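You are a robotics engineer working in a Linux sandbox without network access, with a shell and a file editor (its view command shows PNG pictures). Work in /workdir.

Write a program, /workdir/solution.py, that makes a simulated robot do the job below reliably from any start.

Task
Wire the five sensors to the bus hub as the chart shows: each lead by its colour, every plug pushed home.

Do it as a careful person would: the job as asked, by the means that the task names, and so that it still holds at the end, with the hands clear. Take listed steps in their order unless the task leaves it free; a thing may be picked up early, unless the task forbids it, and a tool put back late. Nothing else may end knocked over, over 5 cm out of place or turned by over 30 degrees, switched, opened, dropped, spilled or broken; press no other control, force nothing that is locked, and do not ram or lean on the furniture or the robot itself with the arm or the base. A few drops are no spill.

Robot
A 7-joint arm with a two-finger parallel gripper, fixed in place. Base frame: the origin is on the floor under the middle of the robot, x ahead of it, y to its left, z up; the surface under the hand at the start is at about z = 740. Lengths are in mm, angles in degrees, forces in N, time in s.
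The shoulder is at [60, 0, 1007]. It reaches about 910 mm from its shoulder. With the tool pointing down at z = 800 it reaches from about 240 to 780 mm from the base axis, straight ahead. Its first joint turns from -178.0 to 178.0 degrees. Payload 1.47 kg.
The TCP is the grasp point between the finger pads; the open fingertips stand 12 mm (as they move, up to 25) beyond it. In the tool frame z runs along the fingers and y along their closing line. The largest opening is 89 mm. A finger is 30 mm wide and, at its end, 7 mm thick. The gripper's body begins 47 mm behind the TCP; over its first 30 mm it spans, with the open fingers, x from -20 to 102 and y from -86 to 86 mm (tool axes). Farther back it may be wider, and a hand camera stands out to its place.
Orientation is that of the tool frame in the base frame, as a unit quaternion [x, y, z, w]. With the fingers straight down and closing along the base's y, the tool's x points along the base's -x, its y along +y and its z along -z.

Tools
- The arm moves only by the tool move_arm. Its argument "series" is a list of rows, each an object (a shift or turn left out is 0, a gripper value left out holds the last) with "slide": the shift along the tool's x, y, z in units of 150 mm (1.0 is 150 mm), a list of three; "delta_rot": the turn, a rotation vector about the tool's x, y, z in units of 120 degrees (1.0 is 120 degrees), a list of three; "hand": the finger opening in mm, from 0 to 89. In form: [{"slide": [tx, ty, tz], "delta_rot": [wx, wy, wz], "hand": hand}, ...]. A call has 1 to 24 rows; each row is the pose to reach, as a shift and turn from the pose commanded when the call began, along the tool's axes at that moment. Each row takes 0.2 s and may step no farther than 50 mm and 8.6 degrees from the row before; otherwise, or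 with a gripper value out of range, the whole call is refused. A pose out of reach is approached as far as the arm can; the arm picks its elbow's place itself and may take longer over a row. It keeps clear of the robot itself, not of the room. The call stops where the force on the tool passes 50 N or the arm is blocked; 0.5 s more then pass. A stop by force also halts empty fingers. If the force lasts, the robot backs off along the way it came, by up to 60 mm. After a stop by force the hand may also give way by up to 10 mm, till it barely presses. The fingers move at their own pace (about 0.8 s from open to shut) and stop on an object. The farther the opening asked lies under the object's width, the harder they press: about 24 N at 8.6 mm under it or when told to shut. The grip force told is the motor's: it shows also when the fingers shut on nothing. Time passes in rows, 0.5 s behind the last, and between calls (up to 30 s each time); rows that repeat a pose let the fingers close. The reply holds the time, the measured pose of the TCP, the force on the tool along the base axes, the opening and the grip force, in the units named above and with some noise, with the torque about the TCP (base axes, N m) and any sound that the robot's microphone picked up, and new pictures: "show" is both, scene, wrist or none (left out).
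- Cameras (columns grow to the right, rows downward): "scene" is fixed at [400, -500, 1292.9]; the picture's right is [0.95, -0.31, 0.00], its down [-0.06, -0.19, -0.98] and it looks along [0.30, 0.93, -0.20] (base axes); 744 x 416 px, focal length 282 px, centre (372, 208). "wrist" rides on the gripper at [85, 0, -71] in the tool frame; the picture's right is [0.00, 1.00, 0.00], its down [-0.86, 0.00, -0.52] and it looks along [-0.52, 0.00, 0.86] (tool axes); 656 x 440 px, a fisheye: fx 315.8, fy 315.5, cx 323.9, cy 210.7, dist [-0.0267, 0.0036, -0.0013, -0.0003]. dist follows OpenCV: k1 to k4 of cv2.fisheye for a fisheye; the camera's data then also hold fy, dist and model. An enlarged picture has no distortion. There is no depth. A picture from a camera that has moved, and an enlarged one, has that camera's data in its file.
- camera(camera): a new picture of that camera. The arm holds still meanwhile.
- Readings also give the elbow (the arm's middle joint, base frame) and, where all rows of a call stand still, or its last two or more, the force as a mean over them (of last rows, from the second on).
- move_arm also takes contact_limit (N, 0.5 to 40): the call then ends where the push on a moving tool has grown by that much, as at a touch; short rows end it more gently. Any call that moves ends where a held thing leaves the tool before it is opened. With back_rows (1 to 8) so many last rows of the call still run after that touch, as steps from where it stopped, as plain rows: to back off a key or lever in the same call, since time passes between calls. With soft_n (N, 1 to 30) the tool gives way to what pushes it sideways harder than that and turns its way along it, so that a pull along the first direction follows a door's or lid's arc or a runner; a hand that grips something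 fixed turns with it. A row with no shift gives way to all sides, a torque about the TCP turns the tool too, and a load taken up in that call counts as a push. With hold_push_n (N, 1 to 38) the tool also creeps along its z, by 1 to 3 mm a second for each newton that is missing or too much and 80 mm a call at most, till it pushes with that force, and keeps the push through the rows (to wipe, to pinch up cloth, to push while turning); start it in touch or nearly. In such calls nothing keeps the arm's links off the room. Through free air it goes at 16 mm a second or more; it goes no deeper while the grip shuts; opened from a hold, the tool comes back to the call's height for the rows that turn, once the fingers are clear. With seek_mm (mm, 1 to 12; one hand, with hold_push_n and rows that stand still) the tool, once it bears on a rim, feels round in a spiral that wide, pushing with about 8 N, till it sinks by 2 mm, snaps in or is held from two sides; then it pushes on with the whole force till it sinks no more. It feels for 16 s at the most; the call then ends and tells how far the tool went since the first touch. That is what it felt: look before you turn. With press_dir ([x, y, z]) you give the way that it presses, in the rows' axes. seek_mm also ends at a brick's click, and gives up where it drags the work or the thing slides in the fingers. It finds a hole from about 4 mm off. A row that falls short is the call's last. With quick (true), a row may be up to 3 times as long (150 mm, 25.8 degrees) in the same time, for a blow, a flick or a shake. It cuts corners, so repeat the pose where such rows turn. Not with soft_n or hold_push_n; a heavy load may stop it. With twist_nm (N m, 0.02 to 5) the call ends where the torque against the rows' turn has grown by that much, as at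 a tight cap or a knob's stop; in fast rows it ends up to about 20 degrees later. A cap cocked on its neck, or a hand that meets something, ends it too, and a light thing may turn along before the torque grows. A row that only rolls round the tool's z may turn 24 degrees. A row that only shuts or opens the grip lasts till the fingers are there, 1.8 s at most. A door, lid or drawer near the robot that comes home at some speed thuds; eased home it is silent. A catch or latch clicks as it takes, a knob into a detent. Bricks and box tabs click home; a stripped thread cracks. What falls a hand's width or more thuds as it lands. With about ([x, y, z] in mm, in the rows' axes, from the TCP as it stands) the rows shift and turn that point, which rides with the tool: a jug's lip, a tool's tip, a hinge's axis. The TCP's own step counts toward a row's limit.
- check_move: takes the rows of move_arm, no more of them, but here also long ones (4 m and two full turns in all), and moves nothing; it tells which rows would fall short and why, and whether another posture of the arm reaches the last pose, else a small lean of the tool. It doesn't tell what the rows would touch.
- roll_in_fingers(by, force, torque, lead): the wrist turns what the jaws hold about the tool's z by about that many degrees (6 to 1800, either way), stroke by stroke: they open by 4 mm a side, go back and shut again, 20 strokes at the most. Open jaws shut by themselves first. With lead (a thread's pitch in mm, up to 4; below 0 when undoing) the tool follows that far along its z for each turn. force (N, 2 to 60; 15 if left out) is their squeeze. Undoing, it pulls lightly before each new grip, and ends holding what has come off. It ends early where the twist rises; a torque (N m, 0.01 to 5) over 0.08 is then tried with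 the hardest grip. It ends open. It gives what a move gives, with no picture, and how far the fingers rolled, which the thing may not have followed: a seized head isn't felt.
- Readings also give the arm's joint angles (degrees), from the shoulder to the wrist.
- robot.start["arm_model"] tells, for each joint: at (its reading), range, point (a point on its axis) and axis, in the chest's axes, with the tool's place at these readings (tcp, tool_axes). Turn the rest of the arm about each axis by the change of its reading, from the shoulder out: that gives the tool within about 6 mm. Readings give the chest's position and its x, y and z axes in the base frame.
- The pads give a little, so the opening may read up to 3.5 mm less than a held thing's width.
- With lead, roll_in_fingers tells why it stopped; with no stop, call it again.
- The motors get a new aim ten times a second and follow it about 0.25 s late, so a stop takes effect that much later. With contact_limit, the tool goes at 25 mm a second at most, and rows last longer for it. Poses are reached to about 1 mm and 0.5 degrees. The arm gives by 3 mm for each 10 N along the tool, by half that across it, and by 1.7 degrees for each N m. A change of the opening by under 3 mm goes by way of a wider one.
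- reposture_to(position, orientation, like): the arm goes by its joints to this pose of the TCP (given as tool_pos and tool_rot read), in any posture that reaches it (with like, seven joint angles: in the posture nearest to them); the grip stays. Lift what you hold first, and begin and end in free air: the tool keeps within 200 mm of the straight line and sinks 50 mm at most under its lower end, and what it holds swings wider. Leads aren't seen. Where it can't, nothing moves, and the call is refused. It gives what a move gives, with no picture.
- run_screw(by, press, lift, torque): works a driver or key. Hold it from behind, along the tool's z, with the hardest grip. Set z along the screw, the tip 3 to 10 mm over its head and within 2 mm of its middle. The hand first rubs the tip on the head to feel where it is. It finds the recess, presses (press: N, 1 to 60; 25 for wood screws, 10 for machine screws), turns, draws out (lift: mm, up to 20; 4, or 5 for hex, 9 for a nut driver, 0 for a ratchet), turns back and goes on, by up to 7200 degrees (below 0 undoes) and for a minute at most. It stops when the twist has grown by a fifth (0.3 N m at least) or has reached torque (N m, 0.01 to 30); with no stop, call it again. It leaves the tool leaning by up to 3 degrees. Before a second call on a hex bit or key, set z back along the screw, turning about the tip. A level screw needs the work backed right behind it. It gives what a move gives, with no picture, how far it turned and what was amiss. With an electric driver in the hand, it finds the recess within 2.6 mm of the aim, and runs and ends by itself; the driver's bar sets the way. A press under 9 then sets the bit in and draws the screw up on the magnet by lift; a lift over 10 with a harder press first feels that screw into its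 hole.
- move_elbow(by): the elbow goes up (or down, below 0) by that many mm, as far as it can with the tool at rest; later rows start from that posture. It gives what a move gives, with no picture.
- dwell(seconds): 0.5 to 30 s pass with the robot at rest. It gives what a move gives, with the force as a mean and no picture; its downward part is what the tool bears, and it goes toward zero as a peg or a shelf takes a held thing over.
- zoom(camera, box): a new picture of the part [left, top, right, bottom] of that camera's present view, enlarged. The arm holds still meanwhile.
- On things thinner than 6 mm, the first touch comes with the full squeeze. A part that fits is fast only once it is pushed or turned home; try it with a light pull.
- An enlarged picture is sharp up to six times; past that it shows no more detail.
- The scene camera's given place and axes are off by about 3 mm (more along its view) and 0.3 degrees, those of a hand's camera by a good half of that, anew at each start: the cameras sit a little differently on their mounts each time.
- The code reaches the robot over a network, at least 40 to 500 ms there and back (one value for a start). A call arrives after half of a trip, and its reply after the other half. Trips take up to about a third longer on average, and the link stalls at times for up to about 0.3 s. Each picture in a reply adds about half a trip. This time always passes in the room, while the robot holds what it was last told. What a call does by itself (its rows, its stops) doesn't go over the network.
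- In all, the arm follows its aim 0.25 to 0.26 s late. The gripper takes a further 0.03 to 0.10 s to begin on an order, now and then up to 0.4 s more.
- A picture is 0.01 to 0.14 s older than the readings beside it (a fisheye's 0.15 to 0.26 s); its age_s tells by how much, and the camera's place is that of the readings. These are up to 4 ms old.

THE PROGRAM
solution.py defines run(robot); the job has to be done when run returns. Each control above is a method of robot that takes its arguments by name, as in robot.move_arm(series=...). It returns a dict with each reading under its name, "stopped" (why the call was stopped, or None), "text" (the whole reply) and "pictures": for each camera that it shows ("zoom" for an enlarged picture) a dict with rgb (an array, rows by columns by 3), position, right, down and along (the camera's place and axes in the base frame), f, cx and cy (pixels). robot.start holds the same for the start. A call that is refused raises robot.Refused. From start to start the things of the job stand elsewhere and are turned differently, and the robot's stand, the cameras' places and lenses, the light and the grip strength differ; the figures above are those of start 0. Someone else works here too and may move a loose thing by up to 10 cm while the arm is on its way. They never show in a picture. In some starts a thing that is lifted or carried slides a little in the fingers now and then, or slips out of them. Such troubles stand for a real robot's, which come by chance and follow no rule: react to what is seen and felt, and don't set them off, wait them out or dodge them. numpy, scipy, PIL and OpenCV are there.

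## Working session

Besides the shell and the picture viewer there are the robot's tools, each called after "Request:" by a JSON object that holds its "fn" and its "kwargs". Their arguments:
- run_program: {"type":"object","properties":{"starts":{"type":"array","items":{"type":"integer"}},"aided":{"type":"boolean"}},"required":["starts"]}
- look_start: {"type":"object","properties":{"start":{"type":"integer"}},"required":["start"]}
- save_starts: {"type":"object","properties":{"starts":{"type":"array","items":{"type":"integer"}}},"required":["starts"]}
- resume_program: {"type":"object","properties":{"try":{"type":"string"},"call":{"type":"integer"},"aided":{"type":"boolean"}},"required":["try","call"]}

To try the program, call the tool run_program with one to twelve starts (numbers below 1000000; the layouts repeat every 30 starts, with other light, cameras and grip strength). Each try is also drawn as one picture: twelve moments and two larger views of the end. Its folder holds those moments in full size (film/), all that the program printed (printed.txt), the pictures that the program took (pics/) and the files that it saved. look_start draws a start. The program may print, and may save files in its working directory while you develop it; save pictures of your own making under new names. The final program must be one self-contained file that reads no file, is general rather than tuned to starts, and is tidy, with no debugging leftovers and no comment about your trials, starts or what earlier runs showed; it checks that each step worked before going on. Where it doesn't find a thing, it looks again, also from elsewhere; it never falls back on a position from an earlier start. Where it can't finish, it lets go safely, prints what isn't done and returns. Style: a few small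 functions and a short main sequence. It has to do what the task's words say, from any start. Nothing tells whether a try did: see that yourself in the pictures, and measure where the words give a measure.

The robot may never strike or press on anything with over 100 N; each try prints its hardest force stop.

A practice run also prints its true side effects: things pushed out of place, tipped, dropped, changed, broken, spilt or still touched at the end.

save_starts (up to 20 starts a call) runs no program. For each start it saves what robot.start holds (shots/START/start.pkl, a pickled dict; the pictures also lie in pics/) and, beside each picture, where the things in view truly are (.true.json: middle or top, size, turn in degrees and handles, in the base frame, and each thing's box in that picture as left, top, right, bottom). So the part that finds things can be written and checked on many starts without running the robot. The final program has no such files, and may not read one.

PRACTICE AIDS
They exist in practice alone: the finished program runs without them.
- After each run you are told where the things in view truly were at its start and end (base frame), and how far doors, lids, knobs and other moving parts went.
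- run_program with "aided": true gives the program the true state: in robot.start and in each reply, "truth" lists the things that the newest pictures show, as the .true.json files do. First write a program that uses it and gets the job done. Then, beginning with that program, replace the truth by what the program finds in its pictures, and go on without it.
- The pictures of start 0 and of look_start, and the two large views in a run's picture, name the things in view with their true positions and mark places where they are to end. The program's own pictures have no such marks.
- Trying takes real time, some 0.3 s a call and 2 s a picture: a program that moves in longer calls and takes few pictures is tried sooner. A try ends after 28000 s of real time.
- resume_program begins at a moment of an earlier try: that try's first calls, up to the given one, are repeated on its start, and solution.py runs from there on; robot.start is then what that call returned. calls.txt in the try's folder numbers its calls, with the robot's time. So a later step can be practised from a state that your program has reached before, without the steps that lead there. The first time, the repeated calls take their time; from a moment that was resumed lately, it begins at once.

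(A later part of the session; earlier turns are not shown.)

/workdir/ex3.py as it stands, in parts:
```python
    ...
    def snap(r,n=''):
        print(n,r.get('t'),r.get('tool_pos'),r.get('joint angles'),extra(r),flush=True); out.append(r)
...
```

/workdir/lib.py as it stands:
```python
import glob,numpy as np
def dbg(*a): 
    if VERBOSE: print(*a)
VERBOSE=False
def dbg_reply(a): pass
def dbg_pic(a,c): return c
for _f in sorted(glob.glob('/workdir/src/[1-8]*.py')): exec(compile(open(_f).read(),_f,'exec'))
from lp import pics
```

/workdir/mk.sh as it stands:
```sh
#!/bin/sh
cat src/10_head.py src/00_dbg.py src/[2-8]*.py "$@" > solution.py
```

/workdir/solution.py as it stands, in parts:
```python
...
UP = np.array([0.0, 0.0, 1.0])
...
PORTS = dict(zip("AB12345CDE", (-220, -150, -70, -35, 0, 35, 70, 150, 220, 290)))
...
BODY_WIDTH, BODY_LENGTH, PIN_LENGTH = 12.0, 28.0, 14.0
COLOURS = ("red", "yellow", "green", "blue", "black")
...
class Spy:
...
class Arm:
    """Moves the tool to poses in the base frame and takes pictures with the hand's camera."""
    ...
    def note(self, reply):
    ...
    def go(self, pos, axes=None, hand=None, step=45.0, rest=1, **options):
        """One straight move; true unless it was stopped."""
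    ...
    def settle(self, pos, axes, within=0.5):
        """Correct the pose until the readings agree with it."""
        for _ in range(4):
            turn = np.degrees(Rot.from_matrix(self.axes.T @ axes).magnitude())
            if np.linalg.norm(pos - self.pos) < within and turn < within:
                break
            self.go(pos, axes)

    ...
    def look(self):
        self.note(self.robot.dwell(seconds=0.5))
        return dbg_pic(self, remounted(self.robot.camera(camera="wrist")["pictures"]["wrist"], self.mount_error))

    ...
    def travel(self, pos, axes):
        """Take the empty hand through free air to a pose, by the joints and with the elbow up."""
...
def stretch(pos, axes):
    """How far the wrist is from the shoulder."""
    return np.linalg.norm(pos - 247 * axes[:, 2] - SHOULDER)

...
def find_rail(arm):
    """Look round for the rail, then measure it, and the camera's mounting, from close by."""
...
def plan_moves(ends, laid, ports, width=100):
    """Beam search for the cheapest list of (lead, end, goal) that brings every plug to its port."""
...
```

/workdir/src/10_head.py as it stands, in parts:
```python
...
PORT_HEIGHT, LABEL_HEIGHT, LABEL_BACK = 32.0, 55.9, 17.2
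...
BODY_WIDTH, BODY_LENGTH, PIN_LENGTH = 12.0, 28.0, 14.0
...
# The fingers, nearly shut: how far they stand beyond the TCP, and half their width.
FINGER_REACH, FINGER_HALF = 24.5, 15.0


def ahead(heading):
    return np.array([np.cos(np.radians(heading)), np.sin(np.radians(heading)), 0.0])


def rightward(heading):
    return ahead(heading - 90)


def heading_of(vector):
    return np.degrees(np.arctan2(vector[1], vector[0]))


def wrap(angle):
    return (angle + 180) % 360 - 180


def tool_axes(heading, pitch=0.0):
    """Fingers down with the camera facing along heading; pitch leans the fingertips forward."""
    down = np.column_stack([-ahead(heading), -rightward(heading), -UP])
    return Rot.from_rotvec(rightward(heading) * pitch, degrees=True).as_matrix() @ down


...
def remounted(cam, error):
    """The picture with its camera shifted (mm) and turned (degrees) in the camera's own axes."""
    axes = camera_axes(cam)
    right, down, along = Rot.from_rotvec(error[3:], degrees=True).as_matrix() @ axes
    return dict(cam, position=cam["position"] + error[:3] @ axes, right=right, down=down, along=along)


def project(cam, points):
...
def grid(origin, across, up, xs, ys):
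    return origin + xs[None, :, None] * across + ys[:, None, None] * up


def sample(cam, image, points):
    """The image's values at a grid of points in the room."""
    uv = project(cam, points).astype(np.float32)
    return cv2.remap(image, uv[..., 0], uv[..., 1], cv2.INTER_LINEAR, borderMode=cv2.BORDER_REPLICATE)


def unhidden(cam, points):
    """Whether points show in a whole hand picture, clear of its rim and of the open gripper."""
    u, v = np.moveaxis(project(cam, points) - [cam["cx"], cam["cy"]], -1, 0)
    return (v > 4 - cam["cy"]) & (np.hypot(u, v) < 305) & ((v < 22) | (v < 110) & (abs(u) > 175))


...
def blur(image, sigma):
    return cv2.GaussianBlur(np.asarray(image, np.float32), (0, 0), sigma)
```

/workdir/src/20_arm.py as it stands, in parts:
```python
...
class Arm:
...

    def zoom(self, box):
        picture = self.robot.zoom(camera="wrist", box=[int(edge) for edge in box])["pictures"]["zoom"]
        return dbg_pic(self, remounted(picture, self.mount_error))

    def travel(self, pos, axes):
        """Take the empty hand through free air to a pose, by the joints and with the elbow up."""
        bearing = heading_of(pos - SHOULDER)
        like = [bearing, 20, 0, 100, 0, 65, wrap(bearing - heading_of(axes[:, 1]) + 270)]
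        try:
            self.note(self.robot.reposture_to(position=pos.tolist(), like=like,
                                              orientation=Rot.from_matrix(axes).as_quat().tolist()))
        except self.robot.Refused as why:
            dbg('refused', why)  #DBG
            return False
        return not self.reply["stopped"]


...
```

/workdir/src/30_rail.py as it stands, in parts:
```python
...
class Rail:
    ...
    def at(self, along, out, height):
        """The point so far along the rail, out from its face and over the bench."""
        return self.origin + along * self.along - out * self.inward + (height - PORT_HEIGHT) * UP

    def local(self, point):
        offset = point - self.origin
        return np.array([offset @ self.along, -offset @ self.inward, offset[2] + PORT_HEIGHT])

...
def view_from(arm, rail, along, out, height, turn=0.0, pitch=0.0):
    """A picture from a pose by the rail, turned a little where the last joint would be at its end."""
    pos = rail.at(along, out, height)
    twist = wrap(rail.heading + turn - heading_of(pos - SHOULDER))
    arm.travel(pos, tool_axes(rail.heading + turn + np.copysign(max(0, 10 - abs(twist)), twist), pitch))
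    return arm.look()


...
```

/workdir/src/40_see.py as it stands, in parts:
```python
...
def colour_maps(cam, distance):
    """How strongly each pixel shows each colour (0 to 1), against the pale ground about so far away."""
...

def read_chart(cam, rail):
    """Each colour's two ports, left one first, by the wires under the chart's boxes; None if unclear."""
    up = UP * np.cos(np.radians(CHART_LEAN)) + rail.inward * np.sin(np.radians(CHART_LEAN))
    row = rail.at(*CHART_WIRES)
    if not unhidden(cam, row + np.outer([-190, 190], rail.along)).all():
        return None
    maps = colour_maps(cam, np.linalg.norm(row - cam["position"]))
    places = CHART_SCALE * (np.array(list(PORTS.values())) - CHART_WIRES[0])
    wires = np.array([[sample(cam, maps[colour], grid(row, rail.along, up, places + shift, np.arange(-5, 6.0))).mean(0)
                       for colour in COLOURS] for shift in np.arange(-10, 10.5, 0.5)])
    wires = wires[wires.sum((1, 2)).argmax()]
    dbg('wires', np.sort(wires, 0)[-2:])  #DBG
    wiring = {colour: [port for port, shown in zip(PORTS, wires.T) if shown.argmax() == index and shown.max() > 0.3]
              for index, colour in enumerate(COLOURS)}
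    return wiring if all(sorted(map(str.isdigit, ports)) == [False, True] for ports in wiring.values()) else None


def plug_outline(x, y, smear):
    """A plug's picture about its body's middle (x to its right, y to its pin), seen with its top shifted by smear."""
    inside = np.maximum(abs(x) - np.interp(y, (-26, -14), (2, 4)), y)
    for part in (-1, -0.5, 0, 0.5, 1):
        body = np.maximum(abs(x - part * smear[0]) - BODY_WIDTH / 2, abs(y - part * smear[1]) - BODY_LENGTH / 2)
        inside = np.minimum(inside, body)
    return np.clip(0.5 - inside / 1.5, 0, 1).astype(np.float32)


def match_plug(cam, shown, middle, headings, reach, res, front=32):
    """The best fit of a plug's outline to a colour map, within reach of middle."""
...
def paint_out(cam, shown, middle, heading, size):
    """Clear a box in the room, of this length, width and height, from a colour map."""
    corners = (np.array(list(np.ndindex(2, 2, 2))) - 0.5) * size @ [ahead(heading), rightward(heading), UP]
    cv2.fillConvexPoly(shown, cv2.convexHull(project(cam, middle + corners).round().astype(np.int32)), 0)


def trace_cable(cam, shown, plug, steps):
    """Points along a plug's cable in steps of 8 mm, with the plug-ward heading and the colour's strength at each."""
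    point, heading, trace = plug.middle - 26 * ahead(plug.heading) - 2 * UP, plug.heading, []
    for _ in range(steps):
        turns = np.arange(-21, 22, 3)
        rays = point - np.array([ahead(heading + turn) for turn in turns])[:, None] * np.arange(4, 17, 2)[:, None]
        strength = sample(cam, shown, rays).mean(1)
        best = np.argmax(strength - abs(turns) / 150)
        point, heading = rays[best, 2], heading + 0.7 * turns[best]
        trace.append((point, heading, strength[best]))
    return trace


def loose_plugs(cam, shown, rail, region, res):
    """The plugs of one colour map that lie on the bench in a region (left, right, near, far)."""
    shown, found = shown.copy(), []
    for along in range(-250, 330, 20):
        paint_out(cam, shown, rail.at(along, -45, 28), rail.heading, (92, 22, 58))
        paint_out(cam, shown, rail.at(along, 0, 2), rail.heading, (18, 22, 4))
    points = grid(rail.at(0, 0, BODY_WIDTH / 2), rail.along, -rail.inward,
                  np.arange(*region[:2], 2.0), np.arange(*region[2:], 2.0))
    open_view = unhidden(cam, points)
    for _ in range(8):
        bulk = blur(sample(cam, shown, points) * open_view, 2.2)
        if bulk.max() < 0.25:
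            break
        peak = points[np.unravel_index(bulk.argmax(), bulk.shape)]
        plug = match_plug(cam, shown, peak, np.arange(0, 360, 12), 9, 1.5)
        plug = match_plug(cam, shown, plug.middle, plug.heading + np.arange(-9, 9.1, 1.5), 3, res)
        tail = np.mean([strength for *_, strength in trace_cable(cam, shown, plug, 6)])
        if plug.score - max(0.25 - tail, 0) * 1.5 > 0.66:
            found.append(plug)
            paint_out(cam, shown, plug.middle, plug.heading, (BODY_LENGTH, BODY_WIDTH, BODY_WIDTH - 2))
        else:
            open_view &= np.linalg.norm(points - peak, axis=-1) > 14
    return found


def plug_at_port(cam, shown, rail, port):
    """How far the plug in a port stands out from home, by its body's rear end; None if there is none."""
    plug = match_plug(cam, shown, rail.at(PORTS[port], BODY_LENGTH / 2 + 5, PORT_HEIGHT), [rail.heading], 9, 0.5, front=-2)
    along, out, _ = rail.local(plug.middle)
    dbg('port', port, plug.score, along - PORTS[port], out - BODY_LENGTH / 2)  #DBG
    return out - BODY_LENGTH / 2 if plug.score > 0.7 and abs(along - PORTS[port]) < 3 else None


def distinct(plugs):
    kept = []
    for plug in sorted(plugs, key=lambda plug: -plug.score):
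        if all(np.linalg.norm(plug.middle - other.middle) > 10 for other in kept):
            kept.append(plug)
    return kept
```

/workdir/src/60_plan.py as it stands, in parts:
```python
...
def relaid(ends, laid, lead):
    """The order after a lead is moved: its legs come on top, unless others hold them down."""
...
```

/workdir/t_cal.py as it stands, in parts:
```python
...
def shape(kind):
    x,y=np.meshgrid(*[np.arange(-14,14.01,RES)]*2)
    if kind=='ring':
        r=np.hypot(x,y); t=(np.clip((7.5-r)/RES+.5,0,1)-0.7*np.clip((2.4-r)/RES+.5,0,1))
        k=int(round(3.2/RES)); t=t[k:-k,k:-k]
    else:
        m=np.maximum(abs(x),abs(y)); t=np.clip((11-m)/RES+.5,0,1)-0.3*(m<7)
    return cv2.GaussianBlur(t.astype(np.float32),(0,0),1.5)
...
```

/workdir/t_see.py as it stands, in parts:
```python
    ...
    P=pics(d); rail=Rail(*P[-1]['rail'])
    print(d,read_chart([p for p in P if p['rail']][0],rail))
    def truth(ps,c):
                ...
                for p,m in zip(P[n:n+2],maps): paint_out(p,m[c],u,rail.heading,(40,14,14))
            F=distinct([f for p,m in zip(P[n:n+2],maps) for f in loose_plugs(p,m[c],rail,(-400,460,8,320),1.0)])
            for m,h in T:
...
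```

View /workdir/v/a.png

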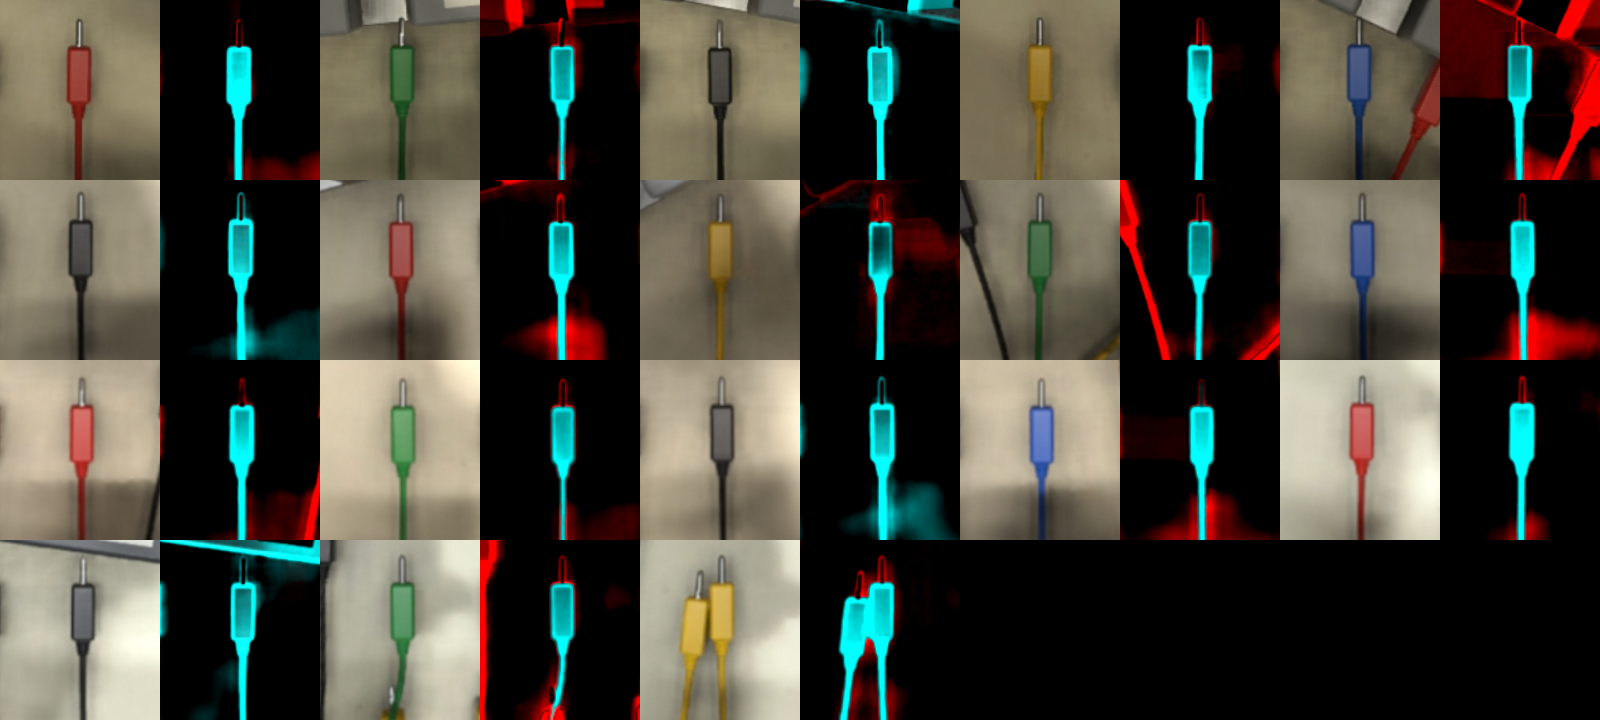

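```bash
cd /workdir && cp -r src src_v1 && python - <<'E'
s=open('src/40_see.py').read()
i,j=s.index('def read_chart'),s.index('def plug_outline')
s=s[:i]+'''def edge_map(cam):
    """Where a picture has sharp edges (0 to 1): things, but not their soft shadows."""
    image = np.log(blur(cam["rgb"], 0.8) + 12)
    return np.clip((cv2.morphologyEx(image, cv2.MORPH_GRADIENT, np.ones((3, 3))).max(2) - 0.14) / 0.15, 0, 1)


def chart_wires(cam, rail):
    """Each colour's two ports, left one first, by the wires under the chart's boxes; None if unclear."""
    up = UP * np.cos(np.radians(CHART_LEAN)) + rail.inward * np.sin(np.radians(CHART_LEAN))
    row = rail.at(*CHART_WIRES)
    maps = colour_maps(cam, np.linalg.norm(row - cam["position"]))
    maps["black"] *= 0.5
    places = CHART_SCALE * (np.array(list(PORTS.values())) - CHART_WIRES[0])
    wires = np.array([[sample(cam, maps[colour], grid(row, rail.along, up, places + shift, np.arange(-5, 6.0))).mean(0)
                       for colour in COLOURS] for shift in np.arange(-12, 12.5, 0.5)])
    wires = ndimage.maximum_filter1d(wires, 5, axis=0)[wires.sum((1, 2)).argmax()]
    dbg('wires', np.sort(wires, 0)[-1].min(), np.sort(wires, 0)[-2].max())  #DBG
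    chart = [[port for port, shown in zip(PORTS, wires.T) if shown.argmax() == lead and shown.max() > 0.25]
             for lead in range(len(COLOURS))]
    return chart if all(sorted(map(str.isdigit, ports)) == [False, True] for ports in chart) else None


def read_chart(arm, rail):
    for pose in ((35, 80, 290, 0, 55), (35, 110, 260, 0, 65), (35, 50, 320, 0, 45)):
        cam = view_from(arm, rail, *pose)
        middle = project(cam, rail.at(*CHART_WIRES))
        chart = chart_wires(arm.zoom(cam, middle, (185, 70)), rail) or chart_wires(cam, rail)
        if chart:
            return chart
    return None


'''+s[j:]
i,j=s.index('def trace_cable'),s.index('def plug_at_port')
s=s[:i]+'''def trace_cable(cam, shown, plug, steps):
    """Points along a plug's cable in steps of 8 mm, each with the heading toward the plug."""
    point, heading, trace = plug.middle - 26 * ahead(plug.heading) - 2 * UP, plug.heading, []
    for _ in range(steps):
        turns = np.arange(-21, 22, 3)
        rays = point - np.array([ahead(heading + turn) for turn in turns])[:, None] * np.arange(4, 17, 2)[:, None]
        best = np.argmax(sample(cam, shown, rays).mean(1) - abs(turns) / 150)
        point, heading = rays[best, 2], heading + 0.7 * turns[best]
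        trace.append((point, heading))
    return trace


def doubt(cam, shown, plug):
    """How much less a match is worth for being no wider than a cable, or for having no cable."""
    flanks = grid(plug.middle, rightward(plug.heading), ahead(plug.heading), np.array([-4.5, 4.5]), np.arange(-11, 12.0))
    across = np.array([point + np.outer([-7, 0, 7], rightward(heading))
                       for point, heading in trace_cable(cam, shown, plug, 9)])
    left, cable, right = sample(cam, shown, across).T
    return (max(0.45 - sample(cam, shown, flanks).mean(0).min(), 0)
            + 1.5 * np.clip(0.2 - np.median(cable - np.minimum(left, right)), 0, 0.2))


def loose_plugs(cam, shown, rail, region, res):
    """The plugs of one colour map that lie on the bench in a region (left, right, near, far)."""
    shown, found = shown.copy(), []
    for along in range(-250, 330, 20):
        paint_out(cam, shown, rail.at(along, -45, 28), rail.heading, (92, 22, 58))
        paint_out(cam, shown, rail.at(along, 0, 2), rail.heading, (18, 22, 4))
    points = grid(rail.at(0, 0, BODY_WIDTH / 2), rail.along, -rail.inward,
                  np.arange(*region[:2], 2.0), np.arange(*region[2:], 2.0))
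    open_view = unhidden(cam, points)
    for _ in range(8):
        bulk = blur(sample(cam, shown, points) * open_view, 2.8)
        if bulk.max() < 0.3:
            break
        peak = points[np.unravel_index(bulk.argmax(), bulk.shape)]
        plug = match_plug(cam, shown, peak, np.arange(0, 360, 12), 9, 1.5)
        plug = match_plug(cam, shown, plug.middle, plug.heading + np.arange(-9, 9.1, 1.5), 3, res)
        plug = plug._replace(score=plug.score - doubt(cam, shown, plug))
        if plug.score > 0.62:
            found.append(plug)
            paint_out(cam, shown, plug.middle, plug.heading, (BODY_LENGTH, BODY_WIDTH, BODY_WIDTH - 2))
        else:
            open_view &= np.linalg.norm(points - peak, axis=-1) > 14
    return found


'''+s[j:]
open('src/40_see.py','w').write(s)

s=open('src/20_arm.py').read()
i,j=s.index('    def zoom'),s.index('    def travel')
s=s[:i]+'''    def zoom(self, cam, middle, half):
        """An enlarged picture of the part of the present view about a pixel."""
        size = np.array(cam["rgb"].shape[1::-1])
        middle = np.clip(middle, half, size - half)
        box = np.r_[middle - half, middle + half].astype(int).tolist()
        return dbg_pic(self, remounted(self.robot.zoom(camera="wrist", box=box)["pictures"]["zoom"], self.mount_error))

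'''+s[j:]
open('src/20_arm.py','w').write(s)
E
python - <<'E'
import re
s=open('/workdir/t_see.py').read()
s=s.replace("read_chart([p","chart_wires([p").replace("loose_plugs(p,m[c],rail,(-400,460,8,320),1.0)","loose_plugs(p,m[c],rail,(rail.local(p['position'])[0]-300,rail.local(p['position'])[0]+300,8,320),1.0)")
open('/workdir/t_see.py','w').write(s)
E
cd /workdir; python t_see.py 'runs/009*' 2>&1 | grep -v ^port | cut -c1-170
```

```text
runs/009_start30 [['B', '1'], ['2', 'D'], ['A', '3'], ['4', 'E'], ['5', 'C']]
  close miss 34 black [65. 24.  6.] -22 [(np.float32(0.87), [63.0, 28.0], -22)]
  time 3.306676285607474
runs/009_start31 [['B', '1'], ['2', 'D'], ['A', '3'], ['4', 'E'], ['5', 'C']]
  time 4.002952178319295
runs/009_start33 [['B', '1'], ['2', 'D'], ['A', '3'], ['4', 'E'], ['5', 'C']]
  port miss 48 green 3
  close miss 53 black [-21.  25.   6.] 20 [(np.float32(0.87), [-20.0, 29.0], 21)]
  close miss 59 black [-22.  25.   6.] 21 [(np.float32(0.85), [-20.0, 29.0], 21)]
  close miss 68 black [-22.  25.   6.] 22 [(np.float32(0.84), [-20.0, 29.0], 23)]
  time 2.9980977843789494
runs/009_start43 [['B', '1'], ['2', 'D'], ['A', '3'], ['4', 'E'], ['5', 'C']]
  time 3.442594317828908
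survey red 15 score [0.96 0.96 0.97] err [ 0.2 -0.7 -0.4] [0.7 1.3 0.9] false 0.0
survey yellow 105 score [0.72 0.79 0.92] err [ 0.8 -1.4 -0.7] [1.3 1.5 1.5] false 0.0
survey green 100 score [0.69 0.89 0.93] err [ 0.4 -0.5 -0.3] [0.9 1.4 1.1] false 0.0
survey blue 111 score [0.87 0.91 0.93] err [ 0.1 -0.7  1.1] [0.7 1.2 1. ] false 0.0
survey black 64 score [0.9  0.92 0.95] err [ 0.9 -1.  -0.2] [0.8 1.4 0.8] false 0.65
close red 8 score [0.96 0.97 0.98] err [ 0.1 -1.5 -0.1] [0.6 1.  0.6] false 0.0
close yellow 14 score [0.73 0.75 0.77] err [ 1.  -1.   0.4] [0.7 0.5 0.5] false 0.0
close green 19 score [0.89 0.94 0.94] err [ 0.4 -0.9 -0.2] [0.9 1.  0.6] false 0.0
close blue 8 score [0.95 0.96 0.97] err [ 0.1 -1.9 -0.1] [0.9 1.  0.6] false 0.0
close black 12 score [0.89 0.89 0.9 ] err [ 0.7 -1.   0.2] [0.6 1.5 0.4] false 0.0
```

```bash
cd /workdir && cat > src/70_hand.py <<'E'

# ---------------------------------------------------------------- handling a plug

CARRY_HEIGHT = 68.0


class Grip:
    """How the hand holds a plug: camera ahead of the pin, the fingertips leaning forward by pitch,
    so far back from the body's front and so high over its underside."""

    def __init__(self, pitch, back, height):
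        self.pitch = pitch
        sin, cos = np.sin(np.radians(pitch)), np.cos(np.radians(pitch))
        self.back = FINGER_REACH * sin + FINGER_HALF * cos + back
        self.above = FINGER_REACH * cos + FINGER_HALF * sin + height - BODY_WIDTH / 2

    def pose(self, front, heading):
        """The tool's pose for a plug whose body's front is at front."""
        return front - self.back * ahead(heading) + self.above * UP, tool_axes(heading + 180, -self.pitch)

    def front(self, arm):
        """Where the held plug's front is."""
        return arm.pos + self.back * ahead(heading_of(arm.axes[:, 1]) + 90) - self.above * UP


def reaching_grip(places, back=3.0, height=2.0):
    """The most upright grip with which the arm reaches all of the (front, heading) places."""
    for pitch in (5, 10, 15, 20):
        grip = Grip(pitch, back, height)
        if all(stretch(*grip.pose(front + 40 * UP, heading)) < 700 for front, heading in places):
            break
    return grip


def holds_plug(arm):
    return abs(arm.opening - BODY_WIDTH) < 1.8


def reach_down(arm, grip, front, heading, opening):
    """Lower the fingers on both sides of a thing until they are there or touch; how high they stay."""
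    pos, axes = grip.pose(front, heading)
    arm.go(pos + 50 * UP, axes, hand=opening)
    arm.settle(pos + 50 * UP, axes, within=1)
    if arm.go(pos + 16 * UP, axes, step=5, contact_limit=4):
        arm.settle(pos + 16 * UP, axes, within=0.8)
        arm.go(pos, axes, step=3, contact_limit=4)
    dbg('down', arm.pos - pos)  #DBG
    return arm.pos[2] - pos[2]


def take(arm, grip, front, heading, opening, leeway):
    """Grip a plug, if the fingers get to within leeway of their place; the grip is set to how it is held."""
    if reach_down(arm, grip, front, heading, opening) > leeway:
        return False
    arm.grip(0)
    miss = front - grip.front(arm)
    grip.back, grip.above = grip.back + miss @ ahead(heading), grip.above - miss[2]
    dbg('shut', arm.opening)  #DBG
    return holds_plug(arm)


def let_go(arm, opening=AJAR):
    if arm.opening < BODY_WIDTH + 5:
        arm.grip(opening)
    arm.go(arm.pos + 60 * UP, step=20)
    if abs(arm.opening - AJAR) > 2:
        arm.grip(AJAR)


def carry(arm, rail, grip, front, heading):
    """Lift the plug over the others and bring it over a place; false if it is lost or held back."""
    for place, axes in ((grip.front(arm), arm.axes), (front, grip.pose(front, heading)[1])):
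        pos = grip.pose(place + (CARRY_HEIGHT - rail.local(place)[2]) * UP, heading_of(axes[:, 1]) + 90)[0]
        if not arm.go(pos, axes, step=25, contact_limit=7):
            return False
    arm.settle(pos, axes, within=1)
    return holds_plug(arm)


def lay_down(arm, rail, grip, front, heading):
    if not carry(arm, rail, grip, front, heading):
        return False
    if arm.go(*grip.pose(front + 12 * UP, heading), step=5, contact_limit=5):
        arm.go(*grip.pose(front, heading), step=3, contact_limit=4)
    return True


def push_home(arm, rail, grip):
    """Push the held plug into the socket before it, feeling for the hole if need be; true at the snap."""
    arm.heard = ""
    if rail.local(grip.front(arm))[1] < PIN_LENGTH - 4.5:
        arm.go(arm.pos + 16 * rail.inward, step=3, contact_limit=16)
    if "snap" not in arm.heard and holds_plug(arm):
        arm.note(arm.robot.move_arm(series=[{}] * 3, hold_push_n=18, seek_mm=5,
                                    press_dir=(arm.axes.T @ rail.inward).tolist()))
        dbg('seek')  #DBG
    arm.go(arm.pos + 0.15 * (arm.force @ rail.inward) * rail.inward)
    dbg('pushed', rail.local(grip.front(arm)), arm.heard)  #DBG
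    return "snap" in arm.heard


def plug_in(arm, rail, grip, port):
    """Bring the held plug to a port and push it home; if it does not snap in, it is drawn out again."""
    def pose(gap):
        return grip.pose(rail.port(port) - gap * rail.inward, rail.heading)

    if not carry(arm, rail, grip, rail.port(port) - (PIN_LENGTH + 18) * rail.inward, rail.heading):
        return False
    for gap, step in ((PIN_LENGTH + 18, 5), (PIN_LENGTH + 11, 5), (PIN_LENGTH + 5, 5), (5, 3)):
        free = arm.go(*pose(gap), step=step, contact_limit=6)
        if not free and gap < PIN_LENGTH + 18:
            break
    dbg('stage1', rail.local(grip.front(arm)) - [PORTS[port], 0, PORT_HEIGHT])  #DBG
    if holds_plug(arm) and push_home(arm, rail, grip):
        return True
    if holds_plug(arm):
        arm.go(arm.pos - 32 * rail.inward, step=5)
    return False


def in_the_way(cam, clutter, middle, heading, opening):
    """How much clutter (square mm) lies between and under fingers that come down at a place."""
    xs = np.arange(-opening / 2 - 15, opening / 2 + 15.1)
    shown = sample(cam, clutter, grid(middle, rightward(heading), ahead(heading), xs, np.arange(-16, 17.0)))
    return (shown * np.where(abs(xs) <= opening / 2 + 8, 1, 0.3)).sum()


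def look_down_on(arm, rail, colour, plug):
    """From straight above a plug: the picture, the plug, its cable and all else; None if it isn't there."""
    axes = tool_axes(plug.heading + 180, -10)
    arm.travel(plug.middle + 200 * UP - axes @ CAMERA_MOUNT, axes)
    cam = arm.look()
    shown = colour_maps(cam, 200)[colour]
    along, out, _ = rail.local(plug.middle)
    seen = loose_plugs(cam, shown, rail, (along - 20, along + 20, out - 20, out + 20), 0.5)
    seen = [other for other in seen if np.linalg.norm(other.middle - plug.middle) < 10]
    if not seen:
        return None
    plug, clutter = seen[0], edge_map(cam)
    cable = trace_cable(cam, shown, plug, 12)
    paint_out(cam, clutter, plug.middle, plug.heading, (BODY_LENGTH + 6, BODY_WIDTH + 5, BODY_WIDTH))
    paint_out(cam, clutter, plug.middle, plug.heading, (BODY_LENGTH + 2 * PIN_LENGTH + 6, 12, 4))
    for point, heading in cable:
        paint_out(cam, clutter, point, heading, (14, 10, 4))
    return cam, plug, cable, clutter


def tug_free(arm, rail, cam, plug, cable, clutter):
    """Draw a plug that the fingers can't get at to a clear place, by its cable."""
    def trouble(shift):
        place = plug.middle + shift
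        return (in_the_way(cam, clutter, place, plug.heading, AJAR + 10) + 0.3 * np.linalg.norm(shift)
                + 0.3 * in_the_way(cam, clutter, place - shift / 2, plug.heading, 0) + 10 * max(45 - rail.local(place)[1], 0))

    shift = min((side * rightward(plug.heading) - back * ahead(plug.heading)
                 for side in (-45, -25, 0, 25, 45) for back in (0, 25, 50) if side or back > 25), key=trouble)
    costs = [in_the_way(cam, clutter, point, heading, NARROW) + 6 * step for step, (point, heading) in enumerate(cable)]
    point, heading = cable[1 + np.argmin(costs[1:])]
    front = point + FINGER_HALF * ahead(heading) + 2 * UP
    dbg('tug', np.array(costs).round(), rail.local(plug.middle + shift))  #DBG
    if reach_down(arm, reaching_grip([(front, heading)], 0, -1.5), front, heading, NARROW) < 8:
        arm.go(arm.pos + 0.7 * UP)
        arm.grip(0)
        if arm.go(arm.pos + 5 * UP, step=5, contact_limit=4):
            arm.go(arm.pos + 1.15 * shift, step=5, contact_limit=4)
    let_go(arm, NARROW)
E
cat > src/80_job.py <<'E'

# ---------------------------------------------------------------- the job

class Job:
    """What is known of the ten plugs, by (lead, end)."""

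    def __init__(self, rail, chart):
        self.rail, self.chart = rail, np.array(chart)
        self.ports = np.array([[PORTS[port] + 1j * SEATED_OUT for port in ports] for ports in chart])
        self.seated = np.zeros(self.ports.shape, bool)
        self.laid = np.zeros(self.ports.shape)
        self.misses = np.zeros(self.ports.shape, int)
        self.loose = {}

    def ends(self):
        """The plugs' places for the planner; one that isn't seen is left out by counting as in its port."""
        ends = self.ports.copy()
        for key, plug in self.loose.items():
            ends[key] = complex(*self.rail.local(plug.middle)[:2])
        return ends

    def undone(self):
        return [f"{COLOURS[lead]} to {self.chart[lead, end]}" for lead, end in np.argwhere(~self.seated)]


def survey(arm, job):
    """Find the loose plugs, from further places as long as one is missing or doubtful."""
    rail, wanted = job.rail, (~job.seated).sum(1)
    found = [[] for _ in COLOURS]
    for count, (along, out, turn) in enumerate(SURVEY_VIEWS):
        cam = view_from(arm, rail, along, out, 260, turn, -5)
        maps = colour_maps(cam, 330)
        for lead in np.flatnonzero(wanted):
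            shown = maps[COLOURS[lead]]
            for port in job.chart[lead, job.seated[lead]]:
                paint_out(cam, shown, rail.port(port) - SEATED_OUT * rail.inward, rail.heading, (44, 15, 15))
            found[lead] = distinct(found[lead] + loose_plugs(cam, shown, rail, (along - 280, along + 280, 8, 330), 1.0))
        if count and all(sum(plug.score > 0.8 for plug in plugs) >= number for plugs, number in zip(found, wanted)):
            break
    job.loose = {}
    for lead, plugs in enumerate(found):
        plugs = sorted(plugs[:wanted[lead]], key=lambda plug: plug.middle @ rail.along)
        job.loose.update({(lead, end): plug for end, plug in zip(np.flatnonzero(~job.seated[lead]), plugs)})
    dbg('SEEN', count + 1, ' '.join(f"{COLOURS[l][:3]}({rail.local(p.middle)[0]:.0f},{rail.local(p.middle)[1]:.0f},{wrap(p.heading - rail.heading):.0f}|{p.score:.2f})" for (l, e), p in job.loose.items()))  #DBG


def rest_pose(job, lead, end, goal):
    """A plug's front and heading at a rest: turned a little the way that its cable will draw it."""
    span = goal - job.ends()[lead, 1 - end]
    heading = job.rail.heading - np.sign(span.real) * np.interp(abs(span), (120, 320), (0, 25))
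    return job.rail.at(goal.real, goal.imag, BODY_WIDTH / 2) + BODY_LENGTH / 2 * ahead(heading), heading


def move_plug(arm, job, lead, end, goal):
    """Take a loose plug to its port or to a rest; true if it got there."""
    rail, port, to_port = job.rail, job.chart[lead, end], goal == job.ports[lead, end]
    sight = look_down_on(arm, rail, COLOURS[lead], job.loose[lead, end])
    if sight is None:
        dbg('not there')  #DBG
        return False
    cam, plug, cable, clutter = sight
    trouble, opening, back = min((in_the_way(cam, clutter, plug.middle - (1 + back) * ahead(plug.heading), plug.heading, opening)
                                  + 2 * back + AJAR - opening, opening, back)
                                 for opening in (AJAR, NARROW + 2) for back in (3, 7, 11))
    dbg('trouble', trouble, opening, back, 'score', plug.score, 'at', rail.local(plug.middle)[:2], wrap(plug.heading - rail.heading))  #DBG
    job.misses[lead, end] += 1
    if trouble > 30 and job.misses[lead, end] % 2 == 0:
        tug_free(arm, rail, *sight)
        return False
    source = plug.middle + BODY_LENGTH / 2 * ahead(plug.heading), plug.heading
    target = (rail.port(port), rail.heading) if to_port else rest_pose(job, lead, end, goal)
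    height = 2.0 if trouble < 40 else 4.5
    grip, done = reaching_grip([source, target], back, height), False
    if take(arm, grip, *source, opening, 8 - height):
        done = plug_in(arm, rail, grip, port) if to_port else lay_down(arm, rail, grip, *target)
        if not done and holds_plug(arm):
            lay_down(arm, rail, grip, *source)
    let_go(arm, max(opening, NARROW + 4))
    if done:
        job.laid = relaid(job.ends()[None], job.laid[None], lead)[0]
        job.seated[lead, end], job.misses[lead, end] = to_port, 0
    return done


def check_port(arm, job, lead, end):
    """Look whether a port has its plug, and push it home if it stands out; true if it is there."""
    rail, port = job.rail, job.chart[lead, end]
    cam = view_from(arm, rail, PORTS[port], 95, 135, 180, -10)
    gap = plug_at_port(cam, colour_maps(cam, 190)[COLOURS[lead]], rail, port)
    if gap is None or gap < 1.5 and job.seated[lead, end]:
        return gap is not None
    front = rail.port(port) - gap * rail.inward
    grip = reaching_grip([(front, rail.heading)], 5)
    home = take(arm, grip, front, rail.heading, AJAR, 4) and (
        push_home(arm, rail, grip) or rail.local(grip.front(arm))[1] < 0)
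    let_go(arm)
    return home


def wire_up(arm, job):
    plan, expected = [], job.ports
    for _ in range(MOST_MOVES):
        if job.seated.all():
            for key in np.ndindex(job.ports.shape):
                job.seated[key] = check_port(arm, job, *key)
            if job.seated.all():
                return
        survey(arm, job)
        if len(job.loose) != np.sum(~job.seated):
            for key in np.ndindex(job.ports.shape):
                if not job.seated[key[0]].all():
                    job.seated[key] = check_port(arm, job, *key)
            survey(arm, job)
        if not plan or abs(job.ends() - expected).max() > 25:
            plan = plan_moves(job.ends(), job.laid, job.ports)
        expected = job.ends()
        if plan and plan[0][:2] in job.loose:
            lead, end, expected[lead, end] = plan[0]
            dbg('=====', COLOURS[lead], end, plan[0][2])  #DBG
            plan = plan[1:] if move_plug(arm, job, *plan[0]) else []
            dbg('done', bool(plan))  #DBG
        else:
            plan = []


def run(robot):
    robot = Spy(robot)  #DBG
    arm = Arm(robot)
    arm.grip(AJAR)
    rail = find_rail(arm)
    arm.dbg_rail = rail and (rail.origin, rail.heading)  #DBG
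    chart = rail and read_chart(arm, rail)
    if not chart:
        print("Not done: no lead is plugged in, as the", "chart can't be read." if rail else "rail isn't found.")
        return
    job = Job(rail, chart)
    wire_up(arm, job)
    arm.go(arm.pos + 80 * UP)
    print("Not done: " + ", ".join(job.undone()) if job.undone() else "All ten plugs are home.")
E
python - <<'E'
s=open('/workdir/src/10_head.py').read()
s=s.replace('''FINGER_REACH, FINGER_HALF = 24.5, 15.0
''','''FINGER_REACH, FINGER_HALF = 24.5, 15.0
AJAR, NARROW = 22.0, 15.0
CAMERA_MOUNT = np.array([85.0, 0.0, -71.0])

# From where the bench is looked over: along the rail, out from it, and the hand's turn.
SURVEY_VIEWS = ((-110, 150, 180), (180, 150, 180), (35, 210, 180), (-270, 200, 200), (320, 200, 160))
MOST_MOVES = 45
''')
open('/workdir/src/10_head.py','w').write(s)
E
cat > lg.py <<'E'
import sys,re
def show(d,full=False):
    out='';last=None
    for l in open(d+'/log.txt'):
        l=l.rstrip()
        if l.startswith('      .'):
            m=re.search(r"\] (\[['\"].*)$",l)
            e=m.group(1) if m else ''
            if e!=last and e:
                for k,t in (('pop','POP'),('left the tool','SLIP'),('out of reach','REACH'),('blocked','BLOCK'),('passed','FORCE'),('thud','THUD'),('short','SHORT')):
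                    if k in e: out+=' <'+t+'>'
                if 'changed by as much' in e: out+='^'
            last=e; continue
        t,_,r=l.partition(' ')
        if r.startswith('pic '): out+=' #'+r.split()[1]; continue
        r=re.sub(r'(\.\d)\d+',r'\1',r).replace(', ',',') if not r.startswith('SEEN') else r
        if r.startswith('SEEN') and not full: continue
        if r.startswith(('=====','SEEN','plan')): out+=f'\n{t} {r}'.replace('===== ','')
        elif full or not r.startswith(('aim','spot','done')): out+='; '+r
    print(d,out)
for d in sys.argv[1:]:
    if d!='-f': show('runs/'+d.replace('_','_start'),'-f' in sys.argv)
E
./mk.sh && python -c "import solution" && rm -f log.txt; wc solution.py
```

```text
  931  5744 44967 solution.py
```

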